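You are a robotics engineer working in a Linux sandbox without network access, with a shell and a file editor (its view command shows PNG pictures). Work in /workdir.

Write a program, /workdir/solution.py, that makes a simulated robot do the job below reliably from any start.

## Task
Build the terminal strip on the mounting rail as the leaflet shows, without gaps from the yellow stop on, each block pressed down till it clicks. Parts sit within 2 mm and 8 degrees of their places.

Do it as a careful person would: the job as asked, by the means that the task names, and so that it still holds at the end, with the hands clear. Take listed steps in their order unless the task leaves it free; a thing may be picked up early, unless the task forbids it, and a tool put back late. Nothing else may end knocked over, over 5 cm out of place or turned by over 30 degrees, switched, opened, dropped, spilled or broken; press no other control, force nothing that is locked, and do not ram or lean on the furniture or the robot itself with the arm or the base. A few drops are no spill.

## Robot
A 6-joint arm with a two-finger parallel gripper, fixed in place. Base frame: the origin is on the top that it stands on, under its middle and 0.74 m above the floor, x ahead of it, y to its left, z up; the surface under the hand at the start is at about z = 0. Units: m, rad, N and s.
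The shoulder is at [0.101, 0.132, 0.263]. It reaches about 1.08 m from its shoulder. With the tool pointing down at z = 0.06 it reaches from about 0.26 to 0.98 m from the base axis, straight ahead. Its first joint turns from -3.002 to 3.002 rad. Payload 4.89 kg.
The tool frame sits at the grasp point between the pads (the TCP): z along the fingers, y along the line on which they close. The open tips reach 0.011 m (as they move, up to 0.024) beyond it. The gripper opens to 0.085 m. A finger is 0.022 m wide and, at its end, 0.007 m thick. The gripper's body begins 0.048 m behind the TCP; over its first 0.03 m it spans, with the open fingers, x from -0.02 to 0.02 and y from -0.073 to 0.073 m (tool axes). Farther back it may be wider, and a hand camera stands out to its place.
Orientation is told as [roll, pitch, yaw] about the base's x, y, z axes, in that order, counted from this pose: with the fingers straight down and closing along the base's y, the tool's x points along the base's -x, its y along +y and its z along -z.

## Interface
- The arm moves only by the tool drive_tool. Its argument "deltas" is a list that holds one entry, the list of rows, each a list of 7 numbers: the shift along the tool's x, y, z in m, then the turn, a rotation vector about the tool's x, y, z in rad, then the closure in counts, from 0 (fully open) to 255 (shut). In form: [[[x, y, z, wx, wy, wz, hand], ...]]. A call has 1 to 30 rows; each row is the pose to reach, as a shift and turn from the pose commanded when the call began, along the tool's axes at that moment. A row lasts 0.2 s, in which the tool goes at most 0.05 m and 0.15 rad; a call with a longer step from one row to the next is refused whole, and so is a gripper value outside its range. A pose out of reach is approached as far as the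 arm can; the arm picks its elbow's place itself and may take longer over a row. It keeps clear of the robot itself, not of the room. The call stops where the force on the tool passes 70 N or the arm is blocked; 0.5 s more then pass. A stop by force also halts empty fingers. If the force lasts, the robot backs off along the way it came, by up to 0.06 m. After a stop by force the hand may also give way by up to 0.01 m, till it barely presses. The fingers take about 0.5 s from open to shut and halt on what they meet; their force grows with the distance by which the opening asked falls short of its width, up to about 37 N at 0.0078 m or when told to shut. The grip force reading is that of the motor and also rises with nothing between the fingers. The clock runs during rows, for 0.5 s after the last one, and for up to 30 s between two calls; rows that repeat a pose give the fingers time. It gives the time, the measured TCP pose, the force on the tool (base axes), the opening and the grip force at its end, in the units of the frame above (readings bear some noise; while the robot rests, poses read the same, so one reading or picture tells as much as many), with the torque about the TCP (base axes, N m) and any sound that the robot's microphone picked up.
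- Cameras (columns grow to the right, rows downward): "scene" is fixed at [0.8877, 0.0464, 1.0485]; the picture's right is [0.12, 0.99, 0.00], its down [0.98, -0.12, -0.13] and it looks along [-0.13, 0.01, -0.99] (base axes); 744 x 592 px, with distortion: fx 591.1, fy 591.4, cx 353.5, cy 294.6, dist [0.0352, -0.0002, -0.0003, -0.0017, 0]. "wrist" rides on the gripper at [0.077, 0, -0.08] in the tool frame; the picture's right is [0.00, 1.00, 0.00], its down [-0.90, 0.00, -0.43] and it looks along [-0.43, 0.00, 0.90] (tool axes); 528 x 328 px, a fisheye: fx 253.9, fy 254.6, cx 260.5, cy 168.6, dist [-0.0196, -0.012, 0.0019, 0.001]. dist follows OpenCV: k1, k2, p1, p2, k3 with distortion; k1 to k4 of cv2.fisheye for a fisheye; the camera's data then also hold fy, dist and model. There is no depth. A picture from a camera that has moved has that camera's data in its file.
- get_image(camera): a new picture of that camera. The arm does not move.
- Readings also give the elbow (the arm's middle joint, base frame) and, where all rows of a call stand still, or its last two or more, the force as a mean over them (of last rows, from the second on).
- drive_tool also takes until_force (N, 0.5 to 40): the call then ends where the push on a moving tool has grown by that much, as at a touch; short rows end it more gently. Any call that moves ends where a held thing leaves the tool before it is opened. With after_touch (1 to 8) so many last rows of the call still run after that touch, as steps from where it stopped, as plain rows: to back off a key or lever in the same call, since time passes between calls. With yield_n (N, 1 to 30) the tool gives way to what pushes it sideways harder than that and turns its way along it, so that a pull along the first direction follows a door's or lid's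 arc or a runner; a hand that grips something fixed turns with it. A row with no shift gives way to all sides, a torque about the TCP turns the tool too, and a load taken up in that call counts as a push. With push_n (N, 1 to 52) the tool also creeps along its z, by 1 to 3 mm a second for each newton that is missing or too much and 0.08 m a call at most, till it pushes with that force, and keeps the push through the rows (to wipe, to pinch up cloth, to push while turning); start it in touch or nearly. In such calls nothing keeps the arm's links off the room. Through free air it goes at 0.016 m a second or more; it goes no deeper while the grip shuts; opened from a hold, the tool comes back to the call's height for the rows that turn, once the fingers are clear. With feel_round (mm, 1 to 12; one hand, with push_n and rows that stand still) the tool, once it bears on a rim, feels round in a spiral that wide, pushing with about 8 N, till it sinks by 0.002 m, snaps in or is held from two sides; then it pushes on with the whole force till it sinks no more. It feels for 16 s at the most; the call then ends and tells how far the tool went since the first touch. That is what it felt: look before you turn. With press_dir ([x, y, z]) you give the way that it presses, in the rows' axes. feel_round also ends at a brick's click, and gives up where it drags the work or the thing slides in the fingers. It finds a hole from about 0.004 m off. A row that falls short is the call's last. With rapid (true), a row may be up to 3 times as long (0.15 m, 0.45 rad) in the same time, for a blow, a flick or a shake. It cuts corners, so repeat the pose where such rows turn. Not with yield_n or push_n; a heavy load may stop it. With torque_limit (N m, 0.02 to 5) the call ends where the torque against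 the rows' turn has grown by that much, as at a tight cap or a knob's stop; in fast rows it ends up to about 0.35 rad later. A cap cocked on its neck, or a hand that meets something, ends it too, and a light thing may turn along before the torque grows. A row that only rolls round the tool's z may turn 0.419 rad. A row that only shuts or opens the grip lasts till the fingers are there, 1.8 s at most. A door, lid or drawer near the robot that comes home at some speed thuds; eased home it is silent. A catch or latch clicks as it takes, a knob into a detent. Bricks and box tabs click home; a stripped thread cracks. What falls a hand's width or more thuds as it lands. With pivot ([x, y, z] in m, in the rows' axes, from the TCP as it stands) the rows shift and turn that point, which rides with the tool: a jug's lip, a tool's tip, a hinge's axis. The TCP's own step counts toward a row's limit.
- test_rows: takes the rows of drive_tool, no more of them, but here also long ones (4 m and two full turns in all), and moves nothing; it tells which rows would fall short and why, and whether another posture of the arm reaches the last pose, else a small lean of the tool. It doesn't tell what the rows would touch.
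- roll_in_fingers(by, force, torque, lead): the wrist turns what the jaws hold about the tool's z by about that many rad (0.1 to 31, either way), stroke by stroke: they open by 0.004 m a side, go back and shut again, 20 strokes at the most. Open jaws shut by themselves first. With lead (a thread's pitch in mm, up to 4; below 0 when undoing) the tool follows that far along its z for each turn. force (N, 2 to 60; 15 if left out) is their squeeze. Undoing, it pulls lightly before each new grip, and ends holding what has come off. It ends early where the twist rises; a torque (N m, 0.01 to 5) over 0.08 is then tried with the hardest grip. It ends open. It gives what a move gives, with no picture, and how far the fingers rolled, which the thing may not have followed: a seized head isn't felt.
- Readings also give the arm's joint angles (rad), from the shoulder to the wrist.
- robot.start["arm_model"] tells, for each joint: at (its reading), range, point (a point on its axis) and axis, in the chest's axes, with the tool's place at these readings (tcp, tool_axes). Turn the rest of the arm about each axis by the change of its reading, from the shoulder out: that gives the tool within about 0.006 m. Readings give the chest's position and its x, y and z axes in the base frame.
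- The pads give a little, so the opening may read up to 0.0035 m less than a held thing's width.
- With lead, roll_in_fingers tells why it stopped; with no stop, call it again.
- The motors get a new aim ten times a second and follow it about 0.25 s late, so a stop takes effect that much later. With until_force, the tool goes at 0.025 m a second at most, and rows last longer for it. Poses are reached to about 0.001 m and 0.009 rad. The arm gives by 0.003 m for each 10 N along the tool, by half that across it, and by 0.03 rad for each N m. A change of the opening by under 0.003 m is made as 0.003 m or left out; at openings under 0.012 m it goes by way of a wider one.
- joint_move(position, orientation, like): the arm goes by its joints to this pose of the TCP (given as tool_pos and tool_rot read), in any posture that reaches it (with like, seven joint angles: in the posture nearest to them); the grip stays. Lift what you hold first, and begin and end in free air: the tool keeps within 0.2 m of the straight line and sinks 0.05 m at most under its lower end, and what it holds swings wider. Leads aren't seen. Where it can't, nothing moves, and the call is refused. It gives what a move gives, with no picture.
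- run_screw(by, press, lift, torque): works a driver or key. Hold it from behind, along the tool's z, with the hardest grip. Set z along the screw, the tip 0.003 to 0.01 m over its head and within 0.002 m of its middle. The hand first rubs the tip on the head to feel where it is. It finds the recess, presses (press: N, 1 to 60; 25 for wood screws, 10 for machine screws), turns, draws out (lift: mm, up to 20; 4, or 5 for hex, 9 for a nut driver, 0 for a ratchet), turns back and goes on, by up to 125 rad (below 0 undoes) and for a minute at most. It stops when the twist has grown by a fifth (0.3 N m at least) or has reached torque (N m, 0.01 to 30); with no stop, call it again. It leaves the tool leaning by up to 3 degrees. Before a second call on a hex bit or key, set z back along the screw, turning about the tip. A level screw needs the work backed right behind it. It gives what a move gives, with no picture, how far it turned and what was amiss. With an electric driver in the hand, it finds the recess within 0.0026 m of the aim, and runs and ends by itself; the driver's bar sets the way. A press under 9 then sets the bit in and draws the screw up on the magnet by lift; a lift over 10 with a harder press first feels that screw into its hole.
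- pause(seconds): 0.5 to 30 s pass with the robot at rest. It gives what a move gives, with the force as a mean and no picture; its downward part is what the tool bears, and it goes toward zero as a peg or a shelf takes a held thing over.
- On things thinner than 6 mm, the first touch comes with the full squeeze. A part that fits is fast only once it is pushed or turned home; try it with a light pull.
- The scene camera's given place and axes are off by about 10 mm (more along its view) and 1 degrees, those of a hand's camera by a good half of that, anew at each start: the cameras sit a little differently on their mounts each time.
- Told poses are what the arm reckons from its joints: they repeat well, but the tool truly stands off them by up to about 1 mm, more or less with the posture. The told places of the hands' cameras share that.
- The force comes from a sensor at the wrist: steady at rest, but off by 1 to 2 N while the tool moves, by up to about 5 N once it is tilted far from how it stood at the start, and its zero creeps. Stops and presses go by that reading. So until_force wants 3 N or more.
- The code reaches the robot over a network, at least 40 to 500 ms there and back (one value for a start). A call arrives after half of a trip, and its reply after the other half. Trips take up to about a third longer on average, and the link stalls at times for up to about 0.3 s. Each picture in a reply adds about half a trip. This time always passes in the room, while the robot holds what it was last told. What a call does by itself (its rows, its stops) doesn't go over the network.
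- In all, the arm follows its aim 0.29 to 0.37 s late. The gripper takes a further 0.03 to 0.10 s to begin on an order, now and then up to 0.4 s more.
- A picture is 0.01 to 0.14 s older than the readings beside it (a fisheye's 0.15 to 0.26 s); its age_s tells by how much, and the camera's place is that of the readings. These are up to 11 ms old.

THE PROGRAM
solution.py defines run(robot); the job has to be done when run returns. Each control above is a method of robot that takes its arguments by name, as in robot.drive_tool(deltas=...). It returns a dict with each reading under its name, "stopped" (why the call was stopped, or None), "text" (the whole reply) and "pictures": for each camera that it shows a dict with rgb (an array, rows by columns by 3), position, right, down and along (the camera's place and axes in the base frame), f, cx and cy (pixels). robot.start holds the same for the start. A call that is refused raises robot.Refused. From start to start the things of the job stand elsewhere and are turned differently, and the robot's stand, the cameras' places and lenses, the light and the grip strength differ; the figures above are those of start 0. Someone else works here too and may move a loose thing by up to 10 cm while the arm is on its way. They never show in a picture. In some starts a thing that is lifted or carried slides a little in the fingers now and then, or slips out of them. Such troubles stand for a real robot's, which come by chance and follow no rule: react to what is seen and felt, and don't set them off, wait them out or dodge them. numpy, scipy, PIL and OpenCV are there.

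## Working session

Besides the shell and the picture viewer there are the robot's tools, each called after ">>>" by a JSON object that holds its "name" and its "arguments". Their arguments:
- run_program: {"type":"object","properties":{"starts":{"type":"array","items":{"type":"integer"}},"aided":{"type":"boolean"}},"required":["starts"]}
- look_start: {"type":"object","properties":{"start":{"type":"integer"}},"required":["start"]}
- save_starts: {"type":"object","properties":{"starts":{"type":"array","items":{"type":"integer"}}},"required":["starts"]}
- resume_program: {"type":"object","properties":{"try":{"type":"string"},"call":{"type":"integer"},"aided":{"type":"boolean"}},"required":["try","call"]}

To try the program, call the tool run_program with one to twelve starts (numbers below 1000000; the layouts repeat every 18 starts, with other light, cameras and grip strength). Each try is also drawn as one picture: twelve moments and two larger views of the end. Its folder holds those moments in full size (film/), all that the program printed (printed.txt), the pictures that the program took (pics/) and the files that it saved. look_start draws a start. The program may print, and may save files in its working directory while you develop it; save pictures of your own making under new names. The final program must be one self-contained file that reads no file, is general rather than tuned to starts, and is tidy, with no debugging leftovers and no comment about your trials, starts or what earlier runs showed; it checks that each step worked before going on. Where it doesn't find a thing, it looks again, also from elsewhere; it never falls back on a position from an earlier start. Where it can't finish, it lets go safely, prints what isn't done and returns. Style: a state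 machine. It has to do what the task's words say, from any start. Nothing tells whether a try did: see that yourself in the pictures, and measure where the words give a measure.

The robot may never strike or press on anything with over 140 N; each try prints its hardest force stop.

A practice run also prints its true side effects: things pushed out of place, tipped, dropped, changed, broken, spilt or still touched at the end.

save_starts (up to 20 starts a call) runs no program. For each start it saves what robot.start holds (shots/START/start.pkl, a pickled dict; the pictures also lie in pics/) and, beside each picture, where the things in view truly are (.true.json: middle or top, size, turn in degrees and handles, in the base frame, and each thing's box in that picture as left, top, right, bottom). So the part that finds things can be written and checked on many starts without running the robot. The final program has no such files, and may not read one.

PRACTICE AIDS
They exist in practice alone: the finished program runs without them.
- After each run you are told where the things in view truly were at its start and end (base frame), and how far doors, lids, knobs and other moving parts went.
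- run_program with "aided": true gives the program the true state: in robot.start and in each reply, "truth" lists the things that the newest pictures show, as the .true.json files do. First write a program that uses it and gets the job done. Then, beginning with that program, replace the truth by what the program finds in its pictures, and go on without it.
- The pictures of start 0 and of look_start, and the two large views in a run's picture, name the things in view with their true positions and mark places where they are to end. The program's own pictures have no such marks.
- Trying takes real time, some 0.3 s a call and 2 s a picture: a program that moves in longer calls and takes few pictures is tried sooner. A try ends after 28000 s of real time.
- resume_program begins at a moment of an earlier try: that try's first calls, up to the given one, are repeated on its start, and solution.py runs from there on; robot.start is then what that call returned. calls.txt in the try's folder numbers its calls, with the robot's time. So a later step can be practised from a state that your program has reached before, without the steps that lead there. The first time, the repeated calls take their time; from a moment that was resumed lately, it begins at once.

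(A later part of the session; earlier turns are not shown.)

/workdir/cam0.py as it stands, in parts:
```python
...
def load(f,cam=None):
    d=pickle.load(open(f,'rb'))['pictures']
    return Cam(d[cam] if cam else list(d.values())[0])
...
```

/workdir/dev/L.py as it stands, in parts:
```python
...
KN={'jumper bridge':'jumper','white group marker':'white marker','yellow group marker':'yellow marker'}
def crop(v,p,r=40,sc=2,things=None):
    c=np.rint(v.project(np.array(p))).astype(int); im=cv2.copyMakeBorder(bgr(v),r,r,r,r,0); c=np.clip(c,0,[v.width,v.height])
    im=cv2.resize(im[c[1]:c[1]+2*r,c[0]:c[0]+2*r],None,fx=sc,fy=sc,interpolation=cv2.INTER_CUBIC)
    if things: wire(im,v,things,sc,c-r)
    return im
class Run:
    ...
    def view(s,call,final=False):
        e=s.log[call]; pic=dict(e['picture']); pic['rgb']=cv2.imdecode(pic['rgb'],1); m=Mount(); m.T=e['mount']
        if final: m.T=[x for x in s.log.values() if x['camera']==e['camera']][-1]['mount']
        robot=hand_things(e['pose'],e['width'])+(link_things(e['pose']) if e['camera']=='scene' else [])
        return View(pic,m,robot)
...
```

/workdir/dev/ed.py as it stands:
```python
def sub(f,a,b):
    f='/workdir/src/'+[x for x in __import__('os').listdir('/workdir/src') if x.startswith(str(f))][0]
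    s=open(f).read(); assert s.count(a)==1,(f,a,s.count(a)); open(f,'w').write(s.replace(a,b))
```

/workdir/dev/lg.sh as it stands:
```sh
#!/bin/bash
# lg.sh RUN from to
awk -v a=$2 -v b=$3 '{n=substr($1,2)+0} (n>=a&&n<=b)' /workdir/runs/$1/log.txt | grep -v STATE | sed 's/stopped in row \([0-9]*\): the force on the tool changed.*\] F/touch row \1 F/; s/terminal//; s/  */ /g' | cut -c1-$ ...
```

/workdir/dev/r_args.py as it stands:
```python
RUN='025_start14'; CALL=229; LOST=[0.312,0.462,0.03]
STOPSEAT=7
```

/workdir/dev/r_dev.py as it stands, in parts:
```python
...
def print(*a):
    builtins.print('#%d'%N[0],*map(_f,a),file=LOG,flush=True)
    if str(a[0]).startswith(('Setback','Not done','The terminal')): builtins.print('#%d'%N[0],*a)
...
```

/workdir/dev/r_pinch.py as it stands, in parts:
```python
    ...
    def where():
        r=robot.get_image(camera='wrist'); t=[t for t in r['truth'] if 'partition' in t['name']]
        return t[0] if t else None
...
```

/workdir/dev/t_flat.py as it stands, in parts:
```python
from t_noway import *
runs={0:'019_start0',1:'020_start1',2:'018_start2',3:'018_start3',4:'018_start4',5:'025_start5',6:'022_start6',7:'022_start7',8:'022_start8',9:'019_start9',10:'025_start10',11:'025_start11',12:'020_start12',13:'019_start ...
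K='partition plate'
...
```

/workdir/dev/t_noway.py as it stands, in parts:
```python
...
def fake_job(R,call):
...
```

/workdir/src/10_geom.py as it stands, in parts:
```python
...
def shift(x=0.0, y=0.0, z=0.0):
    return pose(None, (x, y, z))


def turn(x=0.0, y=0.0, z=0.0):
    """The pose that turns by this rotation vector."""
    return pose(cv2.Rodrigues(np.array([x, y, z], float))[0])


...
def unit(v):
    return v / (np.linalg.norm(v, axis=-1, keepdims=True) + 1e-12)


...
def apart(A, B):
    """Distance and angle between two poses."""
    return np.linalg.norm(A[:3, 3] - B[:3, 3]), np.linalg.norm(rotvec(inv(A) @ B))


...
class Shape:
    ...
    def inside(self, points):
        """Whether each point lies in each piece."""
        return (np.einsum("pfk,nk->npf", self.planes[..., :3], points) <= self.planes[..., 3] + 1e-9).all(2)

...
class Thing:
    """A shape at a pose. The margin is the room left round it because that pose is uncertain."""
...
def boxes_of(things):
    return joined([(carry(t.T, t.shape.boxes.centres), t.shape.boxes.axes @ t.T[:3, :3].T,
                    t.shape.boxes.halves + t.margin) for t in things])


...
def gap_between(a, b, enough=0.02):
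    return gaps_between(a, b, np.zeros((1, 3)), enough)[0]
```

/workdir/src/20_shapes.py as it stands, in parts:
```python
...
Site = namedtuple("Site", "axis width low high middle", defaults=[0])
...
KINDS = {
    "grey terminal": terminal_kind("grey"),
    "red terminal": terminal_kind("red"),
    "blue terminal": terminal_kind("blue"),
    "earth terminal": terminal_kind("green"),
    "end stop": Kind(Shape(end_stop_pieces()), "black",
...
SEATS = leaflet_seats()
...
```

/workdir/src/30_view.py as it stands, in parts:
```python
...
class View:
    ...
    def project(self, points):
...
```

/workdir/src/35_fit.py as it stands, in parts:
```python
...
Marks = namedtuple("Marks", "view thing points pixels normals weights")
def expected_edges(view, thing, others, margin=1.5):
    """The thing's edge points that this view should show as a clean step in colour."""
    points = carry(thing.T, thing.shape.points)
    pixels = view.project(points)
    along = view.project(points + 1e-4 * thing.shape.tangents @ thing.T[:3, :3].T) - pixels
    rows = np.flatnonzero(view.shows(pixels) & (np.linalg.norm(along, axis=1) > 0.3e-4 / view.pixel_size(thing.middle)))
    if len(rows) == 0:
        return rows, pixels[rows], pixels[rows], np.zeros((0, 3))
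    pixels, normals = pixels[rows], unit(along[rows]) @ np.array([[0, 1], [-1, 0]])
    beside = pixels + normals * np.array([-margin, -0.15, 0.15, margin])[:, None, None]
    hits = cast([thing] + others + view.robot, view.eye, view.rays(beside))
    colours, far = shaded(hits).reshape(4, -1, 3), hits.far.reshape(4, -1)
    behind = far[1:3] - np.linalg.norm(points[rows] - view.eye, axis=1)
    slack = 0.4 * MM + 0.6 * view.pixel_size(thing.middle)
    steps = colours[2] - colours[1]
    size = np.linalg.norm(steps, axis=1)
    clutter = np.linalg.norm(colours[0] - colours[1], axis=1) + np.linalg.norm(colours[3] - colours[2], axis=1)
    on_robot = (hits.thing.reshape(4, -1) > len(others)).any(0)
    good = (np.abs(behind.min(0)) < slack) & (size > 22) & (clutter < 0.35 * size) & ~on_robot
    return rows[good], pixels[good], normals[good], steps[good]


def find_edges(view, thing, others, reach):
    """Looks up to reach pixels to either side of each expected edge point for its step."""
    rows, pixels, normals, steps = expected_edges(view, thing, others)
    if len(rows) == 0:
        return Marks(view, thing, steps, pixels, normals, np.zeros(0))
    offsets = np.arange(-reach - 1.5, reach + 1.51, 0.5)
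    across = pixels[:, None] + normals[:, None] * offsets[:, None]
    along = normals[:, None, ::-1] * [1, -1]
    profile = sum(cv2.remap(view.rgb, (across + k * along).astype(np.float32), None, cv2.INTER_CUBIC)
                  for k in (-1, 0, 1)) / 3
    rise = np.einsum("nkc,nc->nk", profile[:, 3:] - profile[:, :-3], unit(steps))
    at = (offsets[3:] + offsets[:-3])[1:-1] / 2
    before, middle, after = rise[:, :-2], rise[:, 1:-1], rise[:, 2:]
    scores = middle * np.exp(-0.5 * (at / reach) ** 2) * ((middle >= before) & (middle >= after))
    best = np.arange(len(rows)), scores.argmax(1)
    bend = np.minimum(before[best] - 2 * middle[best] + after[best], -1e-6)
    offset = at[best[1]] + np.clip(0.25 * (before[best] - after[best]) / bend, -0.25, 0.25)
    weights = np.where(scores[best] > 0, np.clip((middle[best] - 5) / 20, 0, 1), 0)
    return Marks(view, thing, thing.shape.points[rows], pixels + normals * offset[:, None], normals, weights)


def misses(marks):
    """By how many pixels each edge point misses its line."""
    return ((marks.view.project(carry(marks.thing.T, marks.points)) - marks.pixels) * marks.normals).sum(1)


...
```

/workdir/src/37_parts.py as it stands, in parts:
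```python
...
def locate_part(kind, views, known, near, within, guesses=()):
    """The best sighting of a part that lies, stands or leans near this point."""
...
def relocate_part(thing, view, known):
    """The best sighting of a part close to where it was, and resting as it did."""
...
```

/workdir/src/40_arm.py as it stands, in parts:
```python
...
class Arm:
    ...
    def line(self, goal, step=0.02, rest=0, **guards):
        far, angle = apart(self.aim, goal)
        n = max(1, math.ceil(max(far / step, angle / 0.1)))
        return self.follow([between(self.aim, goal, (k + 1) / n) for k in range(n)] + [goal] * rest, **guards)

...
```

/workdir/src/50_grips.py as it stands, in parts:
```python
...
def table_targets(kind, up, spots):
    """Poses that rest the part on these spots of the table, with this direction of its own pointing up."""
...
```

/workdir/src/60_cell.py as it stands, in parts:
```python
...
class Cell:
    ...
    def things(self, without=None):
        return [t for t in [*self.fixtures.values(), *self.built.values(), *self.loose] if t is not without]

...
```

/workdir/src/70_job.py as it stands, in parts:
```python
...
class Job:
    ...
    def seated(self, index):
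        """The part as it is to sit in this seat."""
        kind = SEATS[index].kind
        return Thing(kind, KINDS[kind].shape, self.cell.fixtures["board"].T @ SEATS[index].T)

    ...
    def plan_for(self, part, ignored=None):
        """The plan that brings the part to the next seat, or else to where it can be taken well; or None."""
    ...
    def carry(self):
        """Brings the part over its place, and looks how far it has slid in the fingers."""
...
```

```bash
cd /workdir && cat > dev/t_rest.py <<'E'
from t_noway import *
from scipy.spatial import ConvexHull
def stable(kind):
    sh=KINDS[kind].shape; rng=np.random.default_rng(0); P=rng.uniform(sh.low,sh.high,(40000,3)); com=P[sh.inside(P).any(1)].mean(0)
    H=ConvexHull(sh.corners); out=[]
    for n in np.unique(H.equations[:,:3].round(4),axis=0):
        d=sh.corners@n; on=sh.corners[d>d.max()-3e-4]
        u=unit(np.cross(n,[0.3,0.5,0.8])); v=np.cross(n,u)
        m=cv2.pointPolygonTest(cv2.convexHull((np.c_[on@u,on@v]*1e3).astype(np.float32)),(float(com@u*1e3),float(com@v*1e3)),True)
        h=(d.max()-com@n)*1e3
        if m>0.3 and n[0]<=1e-6 and n[1]<=1e-6 and not any(np.abs(-n-o[0]).max()<0.05 for o in out): out.append((-n,m,np.degrees(np.arctan2(m,h))))
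    return com,out
if __name__=='__main__':
  for k in ('grey terminal','end stop','partition plate','jumper','white marker'):
    com,o=stable(k); print(k,com*1e3)
    for n,m,a in o: print('   ',n,round(m,1),round(a))
E
python dev/t_rest.py
```

```text
grey terminal [ 0.05 -0.06 23.69]
    [ 1. -0. -0.] 23.7 76
    [-0.  1. -0.] 5.9 12
    [0.   0.83 0.55] 0.8 1
    [-0.    0.75 -0.67] 5.9 12
    [0. 0. 1.] 5.9 14
    [ 0.  0. -1.] 5.9 13
end stop [ 0.04 -0.06 21.46]
    [ 1. -0.  0.] 21.5 77
    [ 0.    0.91 -0.42] 4.9 12
    [-0.  0.  1.] 4.9 13
    [ 0. -0. -1.] 4.9 12
partition plate [ 0.01 -0.05 27.94]
    [ 1. -0.  0.] 27.8 86
    [-0.  1. -0.] 1.9 4
    [-0.    0.84 -0.54] 1.9 4
    [0. 0. 1.] 1.9 4
    [ 0.  0. -1.] 1.9 4
jumper [ 0.1  -0.02 18.35]
    [ 1. -0. -0.] 3.9 19
    [-0.  1. -0.] 4.6 50
    [-0.  0.  1.] 2.8 9
    [-0. -0. -1.] 3.9 22
white marker [ 0.04 -0.09 19.69]
    [ 1.  0. -0.] 6.5 55
    [-0.  1. -0.] 4.5 13
    [0.   0.65 0.76] 3.2 10
    [0. 0. 1.] 2.0 6
    [-0. -0. -1.] 4.5 26
```

```bash
cd /workdir && cat > dev/t.py <<'E'
from ed import sub
sub(20,'''Kind = namedtuple("Kind", "shape paint sites stands", defaults=[True])
''','''# Sides are the part's directions that point up when it lies firmly (half turns about its z aside).
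Kind = namedtuple("Kind", "shape paint sites sides stands", defaults=[((1, 0, 0), (0, 1, 0)), True])
''')
sub(20,'''Site(2, 38, (-4.9, -14), (4.9, 14), 25)]),''','''Site(2, 38, (-4.9, -14), (4.9, 14), 25)],
                     sides=((1, 0, 0), (0, 0.9, -0.44))),''')
sub(20,"stands=False),","sides=((1, 0, 0),), stands=False),")
sub(50,'''    sides = [np.array(up, float) for up in ((1, 0, 0), (-1, 0, 0), (0, 1, 0), (0, -1, 0))]
    sides = [up for up in sides[:4 if stands else 2] if up @ thing.T[2, :3] > -0.5]
''','''    sides = [np.array(up, float) * (s, s, 1) for up in KINDS[thing.kind].sides for s in (1, -1)]
    sides = [up for up in sides if up @ thing.T[2, :3] > -0.5]
''')
E
python dev/t.py
cat > dev/t_close.py <<'E'
from t_rest import *
runs={0:'019_start0',1:'020_start1',2:'018_start2',3:'018_start3',4:'018_start4',5:'025_start5',6:'022_start6',7:'022_start7',8:'022_start8',9:'019_start9',10:'025_start10',11:'025_start11',12:'020_start12',13:'019_start13',14:'025_start14',15:'025_start15',16:'019_start16',17:'019_start17'}
def state(R,seat):
    for call in R.log:
        try: q=fake_job(R,call)
        except Exception: continue
        if q.seat==seat: return q
for l in map(int,sys.argv[1:]):
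  R=Run(runs[l]); rng=np.random.default_rng(l)
  for seat in (11,7,5,13,15):
    j=state(R,seat); K=SEATS[seat].kind
    c=j.cell; base=[t for t in c.loose if t.kind!=K]; B=c.fixtures['board'].T; t0=time.time(); line=[]
    for up,m,a in stable(K)[1]:
        if a<5.5: continue
        out=''
        for trial in range(3):
            c.loose=list(base)
            while True:
                p=carry(B,[rng.uniform(-.3,.3),rng.uniform(-.15,.1),0]); p[2]=0
                T=turn(z=0)@table_targets(K,up,[p])[0][0]; T=shift(*p)@turn(z=rng.uniform(0,7))@shift(*-p)@T
                if gap_between(boxes_of([Thing(K,KINDS[K].shape,T)]),boxes_of(c.things()))>0.015: break
            for n in range(1,7):
                part=Thing(K,KINDS[K].shape,T); c.loose=base+[part]
                pl=j.plan_for(part)
                if pl is None: out+='-'; break
                if apart(pl.target,j.seated(seat).T)[0]<1e-3: out+=str(n); break
                T=pl.target
            else: out+='L'
        line.append(f'{np.round(up,1)+0}:{out}')
    print(l,K,' '.join(line).replace('. ',' ').replace('  ',' '),round(time.time()-t0),flush=True)
E
(python dev/t_close.py 9 10 0 > v/a.txt & python dev/t_close.py 1 6 7 > v/b.txt; wait); cat v/a.txt v/b.txt
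```

```text
1 end stop [1 0 0.]:333 [ 0  0.9 -0.4]:244 [0 0 1.]:111 [ 0 0 -1.]:434 36
1 red terminal [1 0 0.]:232 [0 1 0.]:222 [ 0  0.7 -0.7]:333 [0 0 1.]:111 [ 0 0 -1.]:333 23
1 partition plate [1 0 0.]:111 0
1 jumper [1 0 0.]:121 [0 1 0.]:333 [0 0 1.]:111 [ 0 0 -1.]:222 15
1 yellow marker [1 0 0.]:222 [0 1 0.]:222 [0 0.6 0.8]:111 [0 0 1.]:111 [ 0 0 -1.]:222 19
6 end stop [1 0 0.]:122 [ 0  0.9 -0.4]:233 [0 0 1.]:111 [ 0 0 -1.]:222 24
6 red terminal [1 0 0.]:211 [0 1 0.]:232 [ 0  0.7 -0.7]:333 [0 0 1.]:111 [ 0 0 -1.]:232 23
6 partition plate [1 0 0.]:122 2
6 jumper [1 0 0.]:122 [0 1 0.]:222 [0 0 1.]:111 [ 0 0 -1.]:222 13Traceback (most recent call last):
  File "/workdir/dev/t_close.py", line 12, in <module>
    c=j.cell; base=[t for t in c.loose if t.kind!=K]; B=c.fixtures['board'].T; t0=time.time(); line=[]
      ^^^^^^
AttributeError: 'NoneType' object has no attribute 'cell'
Traceback (most recent call last):
  File "/workdir/dev/t_close.py", line 12, in <module>
    c=j.cell; base=[t for t in c.loose if t.kind!=K]; B=c.fixtures['board'].T; t0=time.time(); line=[]
      ^^^^^^
AttributeError: 'NoneType' object has no attribute 'cell'
```

```bash
cd /workdir && sed -i 's/    j=state(R,seat); K=SEATS\[seat\].kind/    j=state(R,seat); K=SEATS[seat].kind\n    if j is None: continue/; s/19_start9/28_start45/' dev/t_close.py && (python dev/t_close.py 9 10 0 > v/a.txt & python dev/t_close.py 14 7 2 > v/b.txt; wait); cat v/a.txt v/b.txt
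```

```text
9 end stop [1 0 0.]:223 [ 0  0.9 -0.4]:444 [0 0 1.]:111 [ 0 0 -1.]:333 34
9 red terminal [1 0 0.]:323 [0 1 0.]:222 [ 0  0.7 -0.7]:333 [0 0 1.]:111 [ 0 0 -1.]:333 28
9 partition plate [1 0 0.]:122 2
10 end stop [1 0 0.]:221 [ 0  0.9 -0.4]:333 [0 0 1.]:111 [ 0 0 -1.]:333 41
10 red terminal [1 0 0.]:122 [0 1 0.]:23- [ 0  0.7 -0.7]:333 [0 0 1.]:111 [ 0 0 -1.]:332 28
10 partition plate [1 0 0.]:122 2
10 jumper [1 0 0.]:122 [0 1 0.]:333 [0 0 1.]:111 [ 0 0 -1.]:333 42
10 yellow marker [1 0 0.]:122 [0 1 0.]:222 [0 0.6 0.8]:111 [0 0 1.]:111 [ 0 0 -1.]:33- 40
0 end stop [1 0 0.]:211 [ 0  0.9 -0.4]:333 [0 0 1.]:111 [ 0 0 -1.]:332 31
0 red terminal [1 0 0.]:122 [0 1 0.]:222 [ 0  0.7 -0.7]:333 [0 0 1.]:111 [ 0 0 -1.]:232 24
0 partition plate [1 0 0.]:122 2
0 jumper [1 0 0.]:121 [0 1 0.]:333 [0 0 1.]:111 [ 0 0 -1.]:22- 25
0 yellow marker [1 0 0.]:222 [0 1 0.]:111 [0 0.6 0.8]:111 [0 0 1.]:111 [ 0 0 -1.]:222 14
14 partition plate [1 0 0.]:211 2
7 end stop [1 0 0.]:222 [ 0  0.9 -0.4]:323 [0 0 1.]:111 [ 0 0 -1.]:323 30
7 red terminal [1 0 0.]:111 [0 1 0.]:223 [ 0  0.7 -0.7]:333 [0 0 1.]:111 [ 0 0 -1.]:322 23
7 partition plate [1 0 0.]:111 0
7 jumper [1 0 0.]:111 [0 1 0.]:323 [0 0 1.]:111 [ 0 0 -1.]:2-2 19
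7 yellow marker [1 0 0.]:111 [0 1 0.]:221 [0 0.6 0.8]:111 [0 0 1.]:111 [ 0 0 -1.]:222 13
2 end stop [1 0 0.]:222 [ 0  0.9 -0.4]:444 [0 0 1.]:111 [ 0 0 -1.]:224 33
2 red terminal [1 0 0.]:221 [0 1 0.]:232 [ 0  0.7 -0.7]:333 [0 0 1.]:111 [ 0 0 -1.]:323 21
2 partition plate [1 0 0.]:221 2
2 jumper [1 0 0.]:212 [0 1 0.]:222 [0 0 1.]:111 [ 0 0 -1.]:223 15
2 yellow marker [1 0 0.]:222 [0 1 0.]:111 [0 0.6 0.8]:111 [0 0 1.]:111 [ 0 0 -1.]:222 14
```

```bash
cd /workdir && dev/lg.sh 028_start36 95 275 150 | grep -v "^#[0-9]* push\|reply.*touch\|sunk" | head -90
```

```text
#100 inspect grey [-0.455 -0.04 -0.007] 0.000788 0.000578 0.436 0.807
#100 plan grey 28.4 [ 7.1 0. 61.12] 0.000772 0.00515 1.76 [0.654 0.074 0.022] 1
#103 gripped 27.9 [ 0.07 -0.11 1.01]
#107 DROPPED grey [0.659 0.08 0.156]
#107 Setback: the grey is not between the jaws
#111 TRUTH grey [0.722, 0.0, 0.006] -73 90
#111 hint grey 0.491 [0.713 0.001 0.02 ]
#113 glimpse grey [0.722 0. 0.006] 0.000919 0.786 0.575 []
#115 examined grey [0.722 0. 0.006] [1. 0.001 0.001] 0.00161 0.778 0.529
#117 inspect grey [-0.196 0.09 -0.004] 0.0128 0.00032 0.25 0.703
#117 plan grey 28.4 [ 7.1 0. 61.12] 0.00129 0.00515 1.76 [0.654 0.074 0.022] 1
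#120 gripped 27.9 [-0.28 -0.17 0.98]
#124 INHAND grey [-0.1 -0.6 -0.1] tilt 1 1
#124 held grey [-0. 0.001 0.206] 0.666 0.346 0.562
#131 reply 279 ['heard: snap'] F [-4.6, 0.3, 17.0] w 0.0279
#137 inspect grey [ 0.024 -0.21 0.007] 0.00946 0.000497 0.78 0.396
#137 Setback: the grey is not where it was
#140 hint grey 0.522 [0.722 0.009 0.021]
#142 glimpse grey [ 0.722 -0. 0.006] 0.000483 0.78 0.389 []
#144 examined grey [ 0.722 -0. 0.006] [ 1. 0. -0.] 0.00105 0.8 0.406
#144 hint grey 0.0889 [0.769 0.15 0.033]
#146 glimpse grey [0.759 0.154 0.046] 0 -0.607 0.119 []
#148 hint grey 0.209 [ 0.507 -0.116 0.028]
#150 glimpse grey [ 0.487 -0.112 0.07 ] 0 -0.499 0.134 []
#152 hint grey 0.0647 [ 0.552 -0.036 0.028]
#154 glimpse grey [ 0.538 -0.024 0.032] 0 -0.442 0.122 []
#156 hint grey 0.137 [ 0.593 -0.142 0.033]
#158 glimpse grey [ 0.588 -0.142 0.032] 0 -0.193 0.0681 []
#160 hint grey 0.188 [0.69 0.098 0.039]
#162 glimpse grey [0.664 0.089 0.046] 0 -0.717 0.111 []
#164 hint grey 0.113 [ 0.732 -0.02 0.011]
#166 glimpse grey [ 0.722 -0. 0.006] 0.000826 0.778 0.542 []
#168 examined grey [ 0.722 -0. 0.006] [1. 0. 0.001] 0.00167 0.788 0.542
#168 plan grey 28.4 [19.72 0. 48.25] 0.000938 0 16.3 [0.665 0.23 0.006] 2.22e-16
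#171 gripped 27.9 [0.28 0.32 0.68]
#175 INHAND grey [0.3 0.3 0.1] tilt 90 90
#175 held grey [-0. -0.001 0.321] 0.789 0.501 0.649
#182 TRUTH grey [0.665, 0.255, 0.006] -90 90
#182 inspect grey [ 0.568 0.568 -0.001] 0.00477 0.000423 0.732 0.368
#182 Setback: the grey is not where it was
#185 hint grey 0.466 [0.663 0.263 0.021]
#187 glimpse grey [0.665 0.255 0.006] 0.000492 0.711 0.414 []
#189 examined grey [0.665 0.255 0.006] [ 1. -0. -0.] 0.00116 0.757 0.447
#189 plan grey 28.4 [21.48 0. 54.85] 0.785 0.786 5.51 [0.663 0.083 0.022] 1
#192 gripped 27.9 [-0.19 0.22 0.64]
#195 reply 426 ['heard: thud'] F [-1.7, -1.3, 2.6] w 0.0477
#196 DROPPED grey [0.669 0.234 0.13 ]
#196 Setback: the grey is not between the jaws
#200 TRUTH grey [0.651, 0.224, 0.006] -70 90
#200 hint grey 0.45 [0.65 0.232 0.022]
#202 glimpse grey [0.651 0.224 0.006] 0.000433 0.707 0.382 []
#204 examined grey [0.65 0.224 0.006] [ 1. -0. 0.] 0.0013 0.758 0.476
#204 plan grey 28.4 [21.48 0. 54.85] 0.785 0.786 5.51 [0.663 0.083 0.022] 1
#207 gripped 27.9 [-0.32 0.19 0.57]
#209 reply 458 ['stopped in row 4: the held thing left the tool; the commanded pose is now the measured one'] F [-2.0, -2.2, 2.2] w 0
#209 Setback: the grey is not between the jaws
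#213 hint grey 0.483 [0.65 0.231 0.021]
#215 glimpse grey [0.65 0.223 0.006] 0.00048 0.698 0.412 []
#217 examined grey [0.65 0.223 0.006] [1. 0. 0.001] 0.00101 0.72 0.419
#217 hint grey 0.105 [0.726 0.167 0.042]
#219 glimpse grey [0.727 0.154 0.046] 0 -0.761 0.151 []
#220 reply 481 ["out of reach, approached as far as the arm can: row 18 (row 18: the arm would meet the robot's body; short by 0.04 m and 0.07 rad)"] 
#221 hint grey 0.226 [ 0.509 -0.117 0.028]
#223 glimpse grey [ 0.49 -0.113 0.076] 0 -0.543 0.106 []
#225 hint grey 0.255 [0.669 0.103 0.045]
#227 glimpse grey [0.657 0.099 0.069] 4.75e-06 -0.12 0.278 []
#229 hint grey 0.16 [ 0.523 -0.062 0.032]
#231 glimpse grey [ 0.538 -0.069 0.032] 0 -0.49 0.069 []
#233 hint grey 0.0821 [0.838 0.358 0.033]
#235 glimpse grey [0.803 0.332 0.066] 0 -0.399 0.167 []
#237 hint grey 0.0946 [ 0.559 -0.178 0.05 ]
#239 glimpse grey [ 0.567 -0.195 0.049] 0 -0.665 0.046 []
#241 hint grey 0.155 [ 0.484 -0.095 0.028]
#243 glimpse grey [ 0.502 -0.11 0.032] 0 -0.624 0.0961 []
#245 hint grey 0.0795 [0.658 0.045 0.075]
#247 glimpse grey [0.638 0.071 0.09 ] 0 -0.418 0.215 []
#249 hint grey 0.0481 [0.532 0.024 0.046]
#251 glimpse grey [ 0.534 -0.001 0.06 ] 0 -0.502 0.181 []
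#253 hint grey 0.0431 [0.56 0.015 0.044]
#255 glimpse grey [ 0.545 -0.024 0.085] 0 -0.446 0.135 []
#257 hint grey 0.0597 [0.82 0.345 0.078]
#259 glimpse grey [0.832 0.36 0.081] 0 -0.477 0.0861 []
#261 hint grey 0.145 [0.877 0.27 0.03 ]
#263 glimpse grey [0.871 0.268 0.036] 0 -0.23 0.185 []
#265 Setback: cannot find the grey 
#268 hint grey 0.563 [0.654 0.216 0.015]
#270 glimpse grey [0.65 0.223 0.006] 0.000955 0.77 0.597 []
#272 examined grey [0.65 0.223 0.006] [ 1. -0. 0.002] 0.00143 0.761 0.499
#272 plan grey 28.4 [21.48 0. 54.85] 0.784 0.786 5.51 [0.663 0.083 0.022] 1
#275 gripped 27.9 [-0.18 0.71 0.34]
```

```bash
cd /workdir && cat > dev/t.py <<'E'
from t_noway import *
R=Run('028_start36'); ims=[]
for call,p in ((137,[0.722,0,0.006]),(142,[0.722,0,0.006]),(166,[0.722,0,0.006]),(182,[0.665,0.255,0.006])):
    v=R.view(call); known=[t for t in R.things(call) if np.linalg.norm(t.middle-p)>0.02]
    s=locate_part('grey terminal',[v],known,np.array(p),0.02)
    m=find_edges(v,s.thing,known,1.5); mi=misses(m)
    a=crop(v,p,55,4); b=a.copy(); c=np.rint(v.project(np.array(p))).astype(int)-55
    uv=(v.project(carry(s.thing.T,m.points))-c+0.5)*4
    for q,w,e in zip(uv,m.weights,mi): cv2.circle(b,tuple(np.rint(q).astype(int)),1,(0,200,0) if w>0.5 and abs(e)<1 else (0,0,255) if w>0.5 else (255,0,0),-1)
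    ims.append(np.vstack([a,b])); print(s[1:])
cv2.imwrite('v/a.png',np.hstack(ims))
E
python dev/t.py
```

```text
(np.float64(0.0004931216562028724), np.float64(0.7792249066249047), np.float64(0.39446763784805716))
(np.float64(0.00048280730708798425), np.float64(0.780372534553472), np.float64(0.38890474116078455))
(np.float64(0.0008286896694918109), np.float64(0.7777493236652037), np.float64(0.5431662496906093))
(np.float64(0.00041384769253567904), np.float64(0.7332735594562223), np.float64(0.36259381905984894))
```

View /workdir/v/a.png

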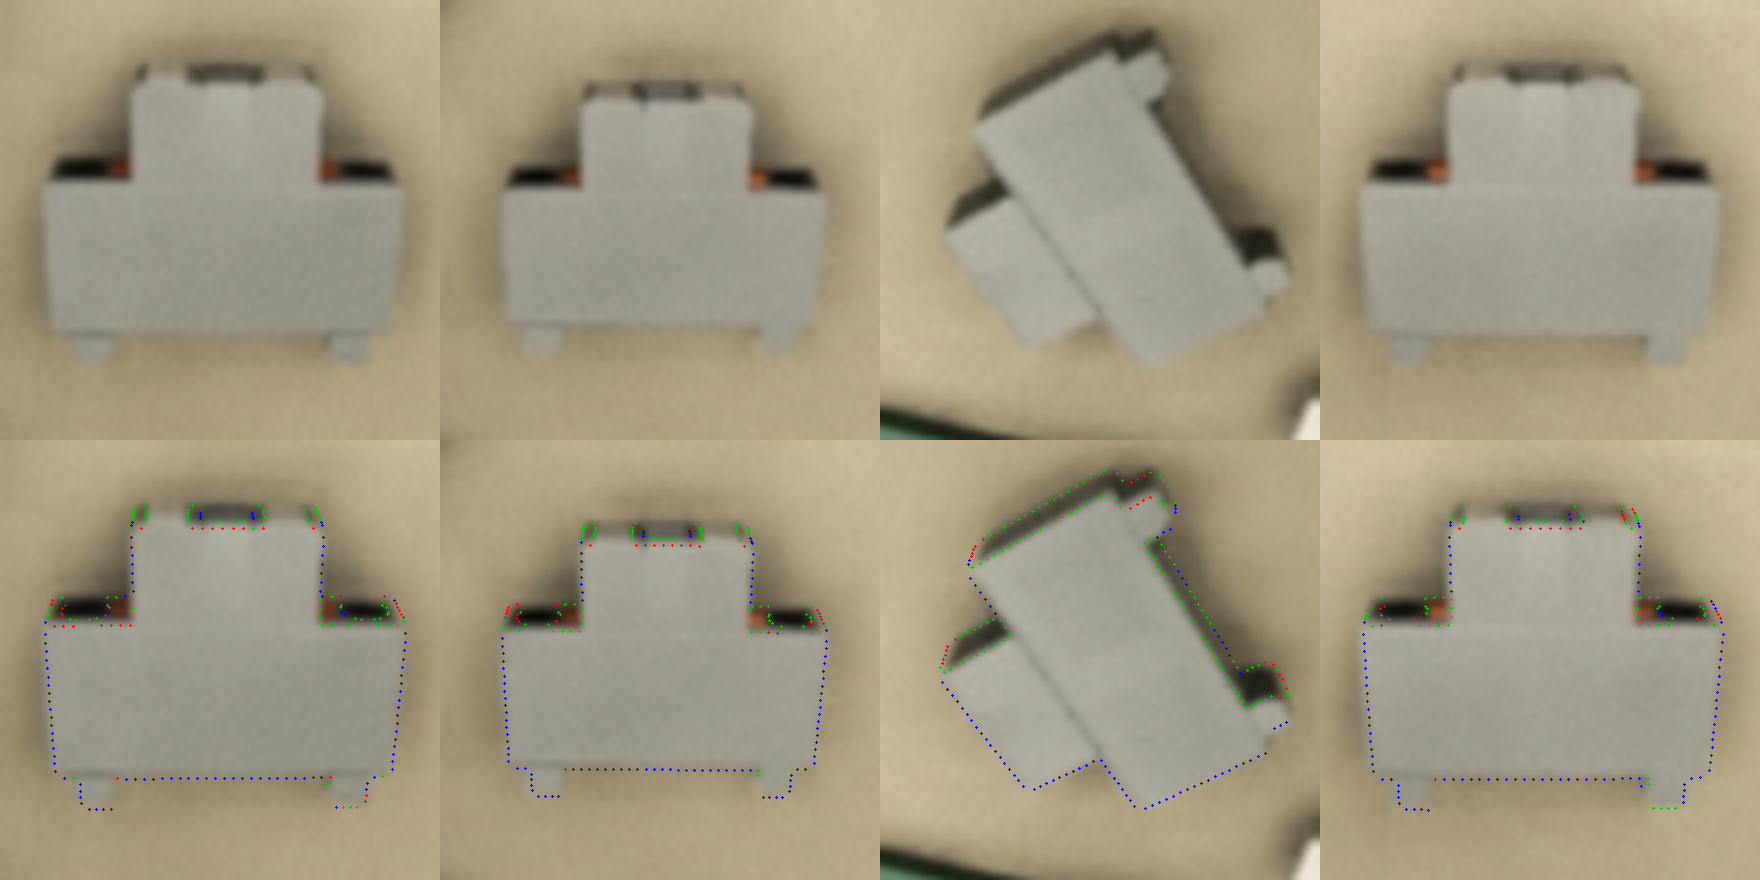

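```bash
cd /workdir && cat > dev/t_glimpse.py <<'E'
# re-runs every logged glimpse; prints support/fill with error to truth
from t_noway import *
import re
out=[]
for name in sys.argv[2:]:
    R=Run(name)
    for line in open(R.dir+'/log.txt'):
        m=re.match(r'#(\d+) (glimpse|inspect) ([a-z ]+) \[([^\]]*)\]',line)
        if not m: continue
        call,kind=int(m[1]),m[3]; e=R.log[call]; v=R.view(call); known=R.things(call)
        tr=[t for t in e['truth'] if KN.get(t['name'],t['name'])==kind]
        if m[2]=='glimpse':
            p=np.array(list(map(float,m[4].split())))
            known=[t for t in known if t.kind!=kind or np.linalg.norm(t.middle-p)>0.02]
            s=locate_part(kind,[v],known,p,0.02)
        else:
            ax=v.eye+0.17*v.T[:3,2]; part=min((t for t in known if t.kind==kind),key=lambda t:np.linalg.norm(t.middle-ax))
            s=relocate_part(part,v,[t for t in known if t is not part])
        err=min([np.linalg.norm(s.thing.middle-t['centre']) for t in tr]+[1])
        out.append((name,call,m[2],kind,round(float(s.thing.T[2,2]),1),round(err*1e3,1),round(s.fill,2),round(s.support,2)))
pickle.dump(out,open(sys.argv[1],'wb'))
E
time (python dev/t_glimpse.py v/g0a.pkl 028_start36 028_start45 025_start5 022_start7 & python dev/t_glimpse.py v/g0b.pkl 028_start38 028_start39 028_start50 025_start11 025_start15; wait)
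cat > dev/t.py <<'E'
from ed import sub
sub(35,'''    """The thing's edge points that this view should show as a clean step in colour."""''',
'''    """The thing's edge points that this view should show as a clean step in colour.

    Each gets two steps: with what lies beyond the edge in the light, and in the thing's shade.
    """''')
sub(35,"np.zeros((0, 3))\n","np.zeros((0, 2, 3))\n")
sub(35,"""    return rows[good], pixels[good], normals[good], steps[good]
""","""    in_shade = colours[1:3] * np.where(behind > 3 * slack, 0.75, 1)[..., None]
    return rows[good], pixels[good], normals[good], np.stack([steps, in_shade[1] - in_shade[0]], 1)[good]
""")
sub(35,"return Marks(view, thing, steps, pixels, normals, np.zeros(0))","return Marks(view, thing, thing.shape.points[rows], pixels, normals, np.zeros(0))")
sub(35,'''rise = np.einsum("nkc,nc->nk", profile[:, 3:] - profile[:, :-3], unit(steps))''','''rise = np.einsum("nkc,nsc->nks", profile[:, 3:] - profile[:, :-3], unit(steps)).max(2)''')
E
python dev/t.py
time (python dev/t_glimpse.py v/g1a.pkl 028_start36 028_start45 025_start5 022_start7 & python dev/t_glimpse.py v/g1b.pkl 028_start38 028_start39 028_start50 025_start11 025_start15; wait)
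```

```text
real	2m40.534s
user	5m18.116s
sys	0m0.686s

real	2m43.869s
user	5m24.561s
sys	0m0.721s
```

```bash
cd /workdir && cat > dev/t_cmp.py <<'E'
import pickle,numpy as np,sys
a=sum((pickle.load(open(f'v/g{sys.argv[1]}{x}.pkl','rb')) for x in 'ab'),[]); b=sum((pickle.load(open(f'v/g{sys.argv[2]}{x}.pkl','rb')) for x in 'ab'),[])
for nm,d in (('old',a),('new',b)):
    print(nm)
    for k in sorted({x[3] for x in d}):
        g=[x for x in d if x[3]==k and x[5]<3 and x[6]>0]; f=[x for x in d if x[3]==k and x[5]>=3 and x[6]>0]
        print('  ',k,len(g),'err %.2f'%np.mean([x[5] for x in g]),'support',np.percentile([x[7] for x in g],[0,10,50]).round(2),'| false',[(float(x[5]),float(x[7])) for x in f])
E
python dev/t_cmp.py 0 1
```

```text
old
   blue terminal 34 err 0.88 support [0.66 0.67 0.75] | false [(3.1, 0.59), (27.1, 0.17)]
   earth terminal 31 err 0.98 support [0.7  0.71 0.77] | false []
   end stop 43 err 0.93 support [0.54 0.63 0.78] | false [(6.8, 0.58), (7.2, 0.71), (8.1, 0.69), (8.2, 0.68), (3.2, 0.77), (7.7, 0.69), (7.2, 0.68), (6.9, 0.68), (7.5, 0.7), (8.3, 0.71), (7.8, 0.68), (3.0, 0.72), (7.7, 0.68), (3.2, 0.77), (7.0, 0.6)]
   grey terminal 60 err 0.89 support [0.3  0.41 0.66] | false [(5.2, 0.6), (270.2, 0.28), (349.4, 0.07)]
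   jumper 51 err 0.61 support [0.54 0.69 0.8 ] | false [(5.2, 0.49), (5.7, 0.7), (15.8, 0.45), (14.2, 0.38)]
   partition plate 19 err 0.74 support [0.35 0.58 0.7 ] | false [(4.5, 0.78), (4.8, 0.57)]
   red terminal 37 err 0.87 support [0.62 0.67 0.74] | false [(3.5, 0.24)]
   white marker 15 err 1.01 support [0.55 0.57 0.7 ] | false [(16.5, 0.64), (5.6, 0.84), (10.6, 0.56), (13.8, 0.63), (37.6, 0.33), (259.3, 0.05), (426.1, 0.05), (180.8, 0.38), (24.5, 0.56)]
   yellow marker 20 err 1.03 support [0.6  0.72 0.77] | false []
new
   blue terminal 34 err 0.88 support [0.66 0.67 0.75] | false [(3.1, 0.62), (27.1, 0.18)]
   earth terminal 31 err 0.97 support [0.71 0.73 0.78] | false []
   end stop 43 err 0.93 support [0.54 0.63 0.78] | false [(6.8, 0.58), (7.2, 0.71), (8.1, 0.69), (8.2, 0.68), (3.2, 0.77), (7.7, 0.69), (7.2, 0.68), (6.9, 0.68), (7.5, 0.7), (8.3, 0.71), (7.8, 0.68), (3.0, 0.72), (7.7, 0.68), (3.2, 0.77), (7.0, 0.6)]
   grey terminal 60 err 0.92 support [0.51 0.6  0.7 ] | false [(5.2, 0.62), (270.4, 0.29), (349.1, 0.08)]
   jumper 51 err 0.61 support [0.56 0.7  0.8 ] | false [(5.1, 0.51), (4.7, 0.78), (11.0, 0.62), (14.2, 0.4)]
   partition plate 19 err 0.73 support [0.35 0.61 0.7 ] | false [(4.5, 0.78), (4.8, 0.57)]
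   red terminal 37 err 0.88 support [0.63 0.68 0.75] | false [(3.5, 0.25)]
   white marker 15 err 1.02 support [0.52 0.57 0.7 ] | false [(16.5, 0.65), (5.6, 0.84), (4.6, 0.88), (13.5, 0.66), (25.1, 0.57), (259.2, 0.05), (426.1, 0.05), (180.8, 0.4), (26.8, 0.7)]
   yellow marker 20 err 0.98 support [0.67 0.73 0.83] | false []
```

```bash
cd /workdir && cat > dev/t.py <<'E'
import pickle
b=sum((pickle.load(open(f'v/g1{x}.pkl','rb')) for x in 'ab'),[])
for x in b:
    if x[3] in('white marker','partition plate') and (x[5]>10 and x[6]>0 or x[5]<3 and x[7]<0.45): print(x[:4],*map(float,x[4:]))
E
python dev/t.py; grep -h "examined white" runs/02[0-9]*/log.txt | awk '{print $NF, $(NF-1)}' | sort -n | head -8
```

```text
('028_start45', 39, 'glimpse', 'white marker') -0.7 16.5 0.61 0.65
('028_start45', 218, 'inspect', 'partition plate') 1.0 0.7 0.68 0.35
('025_start11', 39, 'glimpse', 'white marker') -0.9 13.5 0.64 0.66
('025_start15', 39, 'glimpse', 'white marker') -0.3 25.1 0.62 0.57
('025_start15', 43, 'glimpse', 'white marker') 0.9 259.2 0.15 0.05
('025_start15', 45, 'glimpse', 'white marker') -0.0 426.1 0.96 0.05
('025_start15', 47, 'glimpse', 'white marker') -0.0 180.8 0.07 0.4
('025_start15', 55, 'glimpse', 'white marker') -0.8 26.8 0.81 0.7
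0.134 0.00562
0.189 0.119
0.528 0.702
0.531 0.545
0.534 0.796
0.541 0.775
0.546 0.686
0.547 0.856
```

```bash
cd /workdir && dev/lg.sh 028_start45 215 232 150 | grep -v "^#[0-9]* push\|reply.*touch\|sunk" | head -20; cat > dev/t.py <<'E'
from t_noway import *
R=Run('028_start45'); ims=[]
for call in (218,):
    v=R.view(call); th=R.things(call); part=[t for t in th if t.kind=='partition plate'][0]; known=[t for t in th if t is not part]; p=part.middle
    s=relocate_part(part,v,known)
    m=find_edges(v,s.thing,known,1.5); mi=misses(m)
    a=crop(v,p,55,4); b=a.copy(); c=np.rint(v.project(np.array(p))).astype(int)-55
    uv=(v.project(carry(s.thing.T,m.points))-c+0.5)*4
    for q,w,e in zip(uv,m.weights,mi): cv2.circle(b,tuple(np.rint(q).astype(int)),1,(0,200,0) if w>0.5 and abs(e)<1 else (0,0,255) if w>0.5 else (255,0,0),-1)
    ims+=[a,b]; print(s[1:])
cv2.imwrite('v/a.png',np.hstack(ims))
E
python dev/t.py
```

```text
#218 inspect partition plate [-0.69 1.56 -0. ] 0.0335 0.000156 0.654 0.346
#218 Setback: the partition plate is not where it was
#221 hint orange 0.483 [0.427 0.173 0.033]
#223 glimpse partition plate [0.432 0.174 0.037] 0.000305 0.907 0.59 []
#225 examined partition plate [0.432 0.174 0.037] [ 0.088 -0.006 0.996] 0.000368 0.946 0.571
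#225 plan partition plate 34 [-8.9 0. 63.13] 0.0883 0.00222 2.48 [0.56 0.363 0.022] 1
#228 gripped 33.8 [-0.01 0.59 1.77]
#232 TRUTH end stop [0.482, 0.15, 0.031] -104 113
#232 INHAND partition plate [0.6 0.3 0.4] tilt 0 0
#232 held partition plate [-0.041 -0. -0.943] 0.951 0.97 0.66
(np.float64(0.00016302888375682403), np.float64(0.6750362185632957), np.float64(0.3532604995755997))
```

View /workdir/v/a.png

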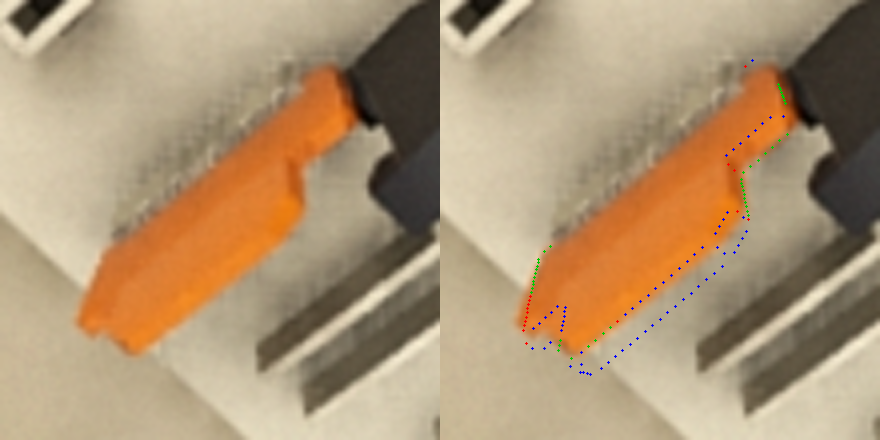

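```bash
cd /workdir && for r in runs/017* runs/018* runs/019*; do echo "== $r: $(grep -c Setback $r/log.txt) $(grep Setback $r/log.txt | cut -c1-70 | head -4 | tr '\n' ';')"; done; grep -h "not where it was" -B1 runs/02[0258]*/log.txt | grep inspect | cut -c1-100 | head -40
```

```text
== runs/017_start2:  
== runs/018_start2: 0 
== runs/018_start3: 0 
== runs/018_start4: 3 #251 Setback: the earth terminal does not come free;#253 Setback: the earth terminal is not between the jaws;#305 Setback: the end stop is not where it was;
== runs/018_start5: 18 #108 Setback: the grey terminal is not where it was;#315 Setback: the end stop is not where it was;#318 Setback: no clear way leads there;#319 Setback: no clear way leads there;
== runs/019_start0: 0 
== runs/019_start1: 3 #70 Setback: the end stop met something on its way down;#77 Setback: the end stop met something on its way down;#84 Setback: the end stop met something on its way down;
== runs/019_start12: 3 #138 Setback: the earth terminal met something on its way down;#145 Setback: the earth terminal met something on its way down;#152 Setback: the earth terminal met something on its way down;
== runs/019_start13: 0 
== runs/019_start16: 0 
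== runs/019_start17: 0 
== runs/019_start23: 17 #154 Setback: the move was stopped: stopped in row 4: the held thing l;#198 Setback: cannot find the partition plate;#254 Setback: cannot find the partition plate;#305 Setback: cannot find the partition plate;
== runs/019_start9: 3 #243 Setback: the blue terminal met something on its way down;#250 Setback: the blue terminal met something on its way down;#257 Setback: the blue terminal met something on its way down;
#627 inspect yellow marker [11.15  5.    0.01] 0.0108 1.89e-06 0.146 0.0662
#143 inspect grey terminal [ 0.001 -0.37   0.   ] 0.00212 0.000195 0.874 0.396
#137 inspect grey terminal [ 0.78 -1.6  -0.  ] 0.0506 0.000138 0.808 0.329
#158 inspect grey terminal [-0.308 -0.746  0.001] 0.0219 0.000145 0.944 0.337
#465 inspect earth terminal [ 0.   11.54 -0.02] 0.00939 0.000815 0.811 0.757
#468 inspect jumper [-6.55 -4.33 -0.01] 0.00332 0.000307 0.796 0.811
#137 inspect grey terminal [ 0.024 -0.21   0.007] 0.00946 0.000497 0.78 0.396
#182 inspect grey terminal [ 0.568  0.568 -0.001] 0.00477 0.000423 0.732 0.368
#218 inspect partition plate [-0.69  1.56 -0.  ] 0.0335 0.000156 0.654 0.346
#468 inspect end stop [11.02 -0.82  0.01] 0.0292 0.000185 0.69 0.585
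#489 inspect end stop [4.26 0.57 0.  ] 0.04 0.000277 0.803 0.707
#510 inspect end stop [ 4.58  0.36 -0.01] 0.00191 0.00026 0.784 0.687
#531 inspect end stop [ 4.54  0.12 -0.01] 0.0139 0.000248 0.76 0.677
#552 inspect end stop [ 4.04  0.04 -0.  ] 0.00977 0.000275 0.823 0.695
#573 inspect end stop [ 4.58  1.44 -0.  ] 0.0289 0.00026 0.79 0.683
#594 inspect end stop [ 5.9  -0.32  0.  ] 0.0109 0.000261 0.795 0.682
#615 inspect end stop [ 5.27 -0.11 -0.  ] 0.00489 0.000258 0.752 0.698
#636 inspect end stop [ 4.38  0.46 -0.01] 0.00198 0.000284 0.819 0.71
#657 inspect end stop [ 4.87 -1.28  0.01] 0.0483 0.000247 0.748 0.68
#678 inspect end stop [ 5.05 -0.18 -0.01] 0.0173 0.000266 0.818 0.679grep: runs/017_start2/log.txt: No such file or directory
grep: runs/017_start2/log.txt: No such file or directory
```

```bash
cd /workdir && grep -n "print(" src/*.py | cut -c1-110; sed -n 62,112p src/35_fit.py
```

```text
src/60_cell.py:23:    print("measure", name, round(score, 2), round(edge_support(marks), 2))
src/60_cell.py:96:                print("sight", name, round(score, 2))
src/60_cell.py:112:                print("  board", board.T[:3, 3], heading(board.T), self.mounts["wrist"].T[:
src/60_cell.py:145:        print("scene", view.mount.T[:3, 3], edge_support(all_marks))
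src/60_cell.py:169:        print("glimpse", glimpse.thing.kind, glimpse.thing.middle, glimpse[1:], [t.kind for
src/60_cell.py:177:        print("examined", seen.thing.kind, seen.thing.middle, seen.thing.T[2, :3], seen[1:]
src/60_cell.py:200:                print("hint", paint, strength, point)
src/70_job.py:27:            print("STATE", state.__name__)
src/70_job.py:31:                print(f"Setback: {setback}")
src/70_job.py:162:        print("inspect", part.kind, (seen.thing.middle - part.middle) / MM, apart(seen.thing
src/70_job.py:177:        print("shove", plan.way, lean_of(plan.tool[:3, :3]))
src/70_job.py:181:            print("shoved", arm.force - arm.idle_force, arm.pose[:3, 3] - plan.tool[:3, 3])
src/70_job.py:199:        print("plan", part.kind, plan.width, inv(plan.hold)[:3, 3] / MM, lean_of(tool[:3, :3
src/70_job.py:205:        print("gripped", arm.width, arm.force - arm.idle_force)
src/70_job.py:230:        print("held", held.kind, (carry(now, held.shape.middle) - held.middle) / MM, seen[1:
src/70_job.py:247:        print("sunk", self.arm.force - self.arm.idle_force, (self.arm.pose[:3, 3] - tool[:3,
src/70_job.py:260:            print("push", height, arm.force - arm.idle_force, (arm.pose[:3, 3] - tool[:3, 3]
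src/70_job.py:272:            print("felt", arm.force - arm.idle_force, (arm.pose[:3, 3] - tool[:3, 3]) / MM)
src/70_job.py:278:        print("pressed", arm.force - arm.idle_force, (arm.pose[:3, 3] - tool[:3, 3]) / MM)
src/70_job.py:315:        print("plug", index, (seen.thing.middle - plug.middle) / MM, angle, seen[1:])
src/70_job.py:382:        print("Not done. Still to be fitted: " + (", ".join(left) or "nothing, but the last 
src/70_job.py:387:        print("The terminal strip is built.")


def edge_support(all_marks, tolerance=1.0):
    """The share of the expected edge points that are found where they should be."""
    found = sum((m.weights * np.exp(-0.5 * (misses(m) / tolerance) ** 2)).sum() for m in all_marks)
    return found / (sum(len(m.weights) for m in all_marks) + 5)


class Freedom:
    """Things that move as one, or a camera's mount, and how far they may stray (mm and rad)."""

    def __init__(self, members, shifts, turns, axes=None):
        self.members = members
        self.spread = np.r_[np.broadcast_to(shifts, 3) * MM, np.broadcast_to(turns, 3)]
        self.axes = np.eye(3) if axes is None else axes
        self.strayed = np.zeros(6)

    def slopes(self, marks, points, gradients):
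        """How the marks' misses change with this freedom's six coordinates."""
        if marks.thing in self.members:
            origin, axes, sign = self.members[0].middle, self.axes, 1
        elif marks.view.mount in self.members:
            origin, axes, sign = marks.view.eye, marks.view.T[:3, :3], -1
        else:
            return np.zeros((len(points), 6))
        return sign * np.c_[gradients @ axes, np.cross(points - origin, gradients) @ axes]

    def move(self, twist):
        self.strayed += twist
        first = self.members[0]
        if isinstance(first, Mount):
            first.T = first.T @ shift(*twist[:3]) @ turn(*twist[3:])
            return
        change = shift(*(first.middle + self.axes @ twist[:3])) @ turn(*self.axes @ twist[3:]) @ shift(*-first.middle)
        for thing in self.members:
            thing.T = change @ thing.T


def adjust(all_marks, freedoms, reach, finest=0.4):
    """Moves the freedoms so that the edge points fall on their lines, disregarding strays."""
    all_marks = [m for m in all_marks if len(m.weights)]
    if not all_marks:
        return
    slopes = []
    for marks in all_marks:
        points = carry(marks.thing.T, marks.points)
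        nearby = marks.view.project(points + 1e-5 * np.eye(3)[:, None]) - marks.view.project(points)
        gradients = (nearby * marks.normals).sum(2).T / 1e-5
        slopes.append(np.hstack([f.slopes(marks, points, gradients) for f in freedoms]))
    spread = np.concatenate([f.spread for f in freedoms])
    strayed = np.concatenate([f.strayed for f in freedoms]) / spread
```

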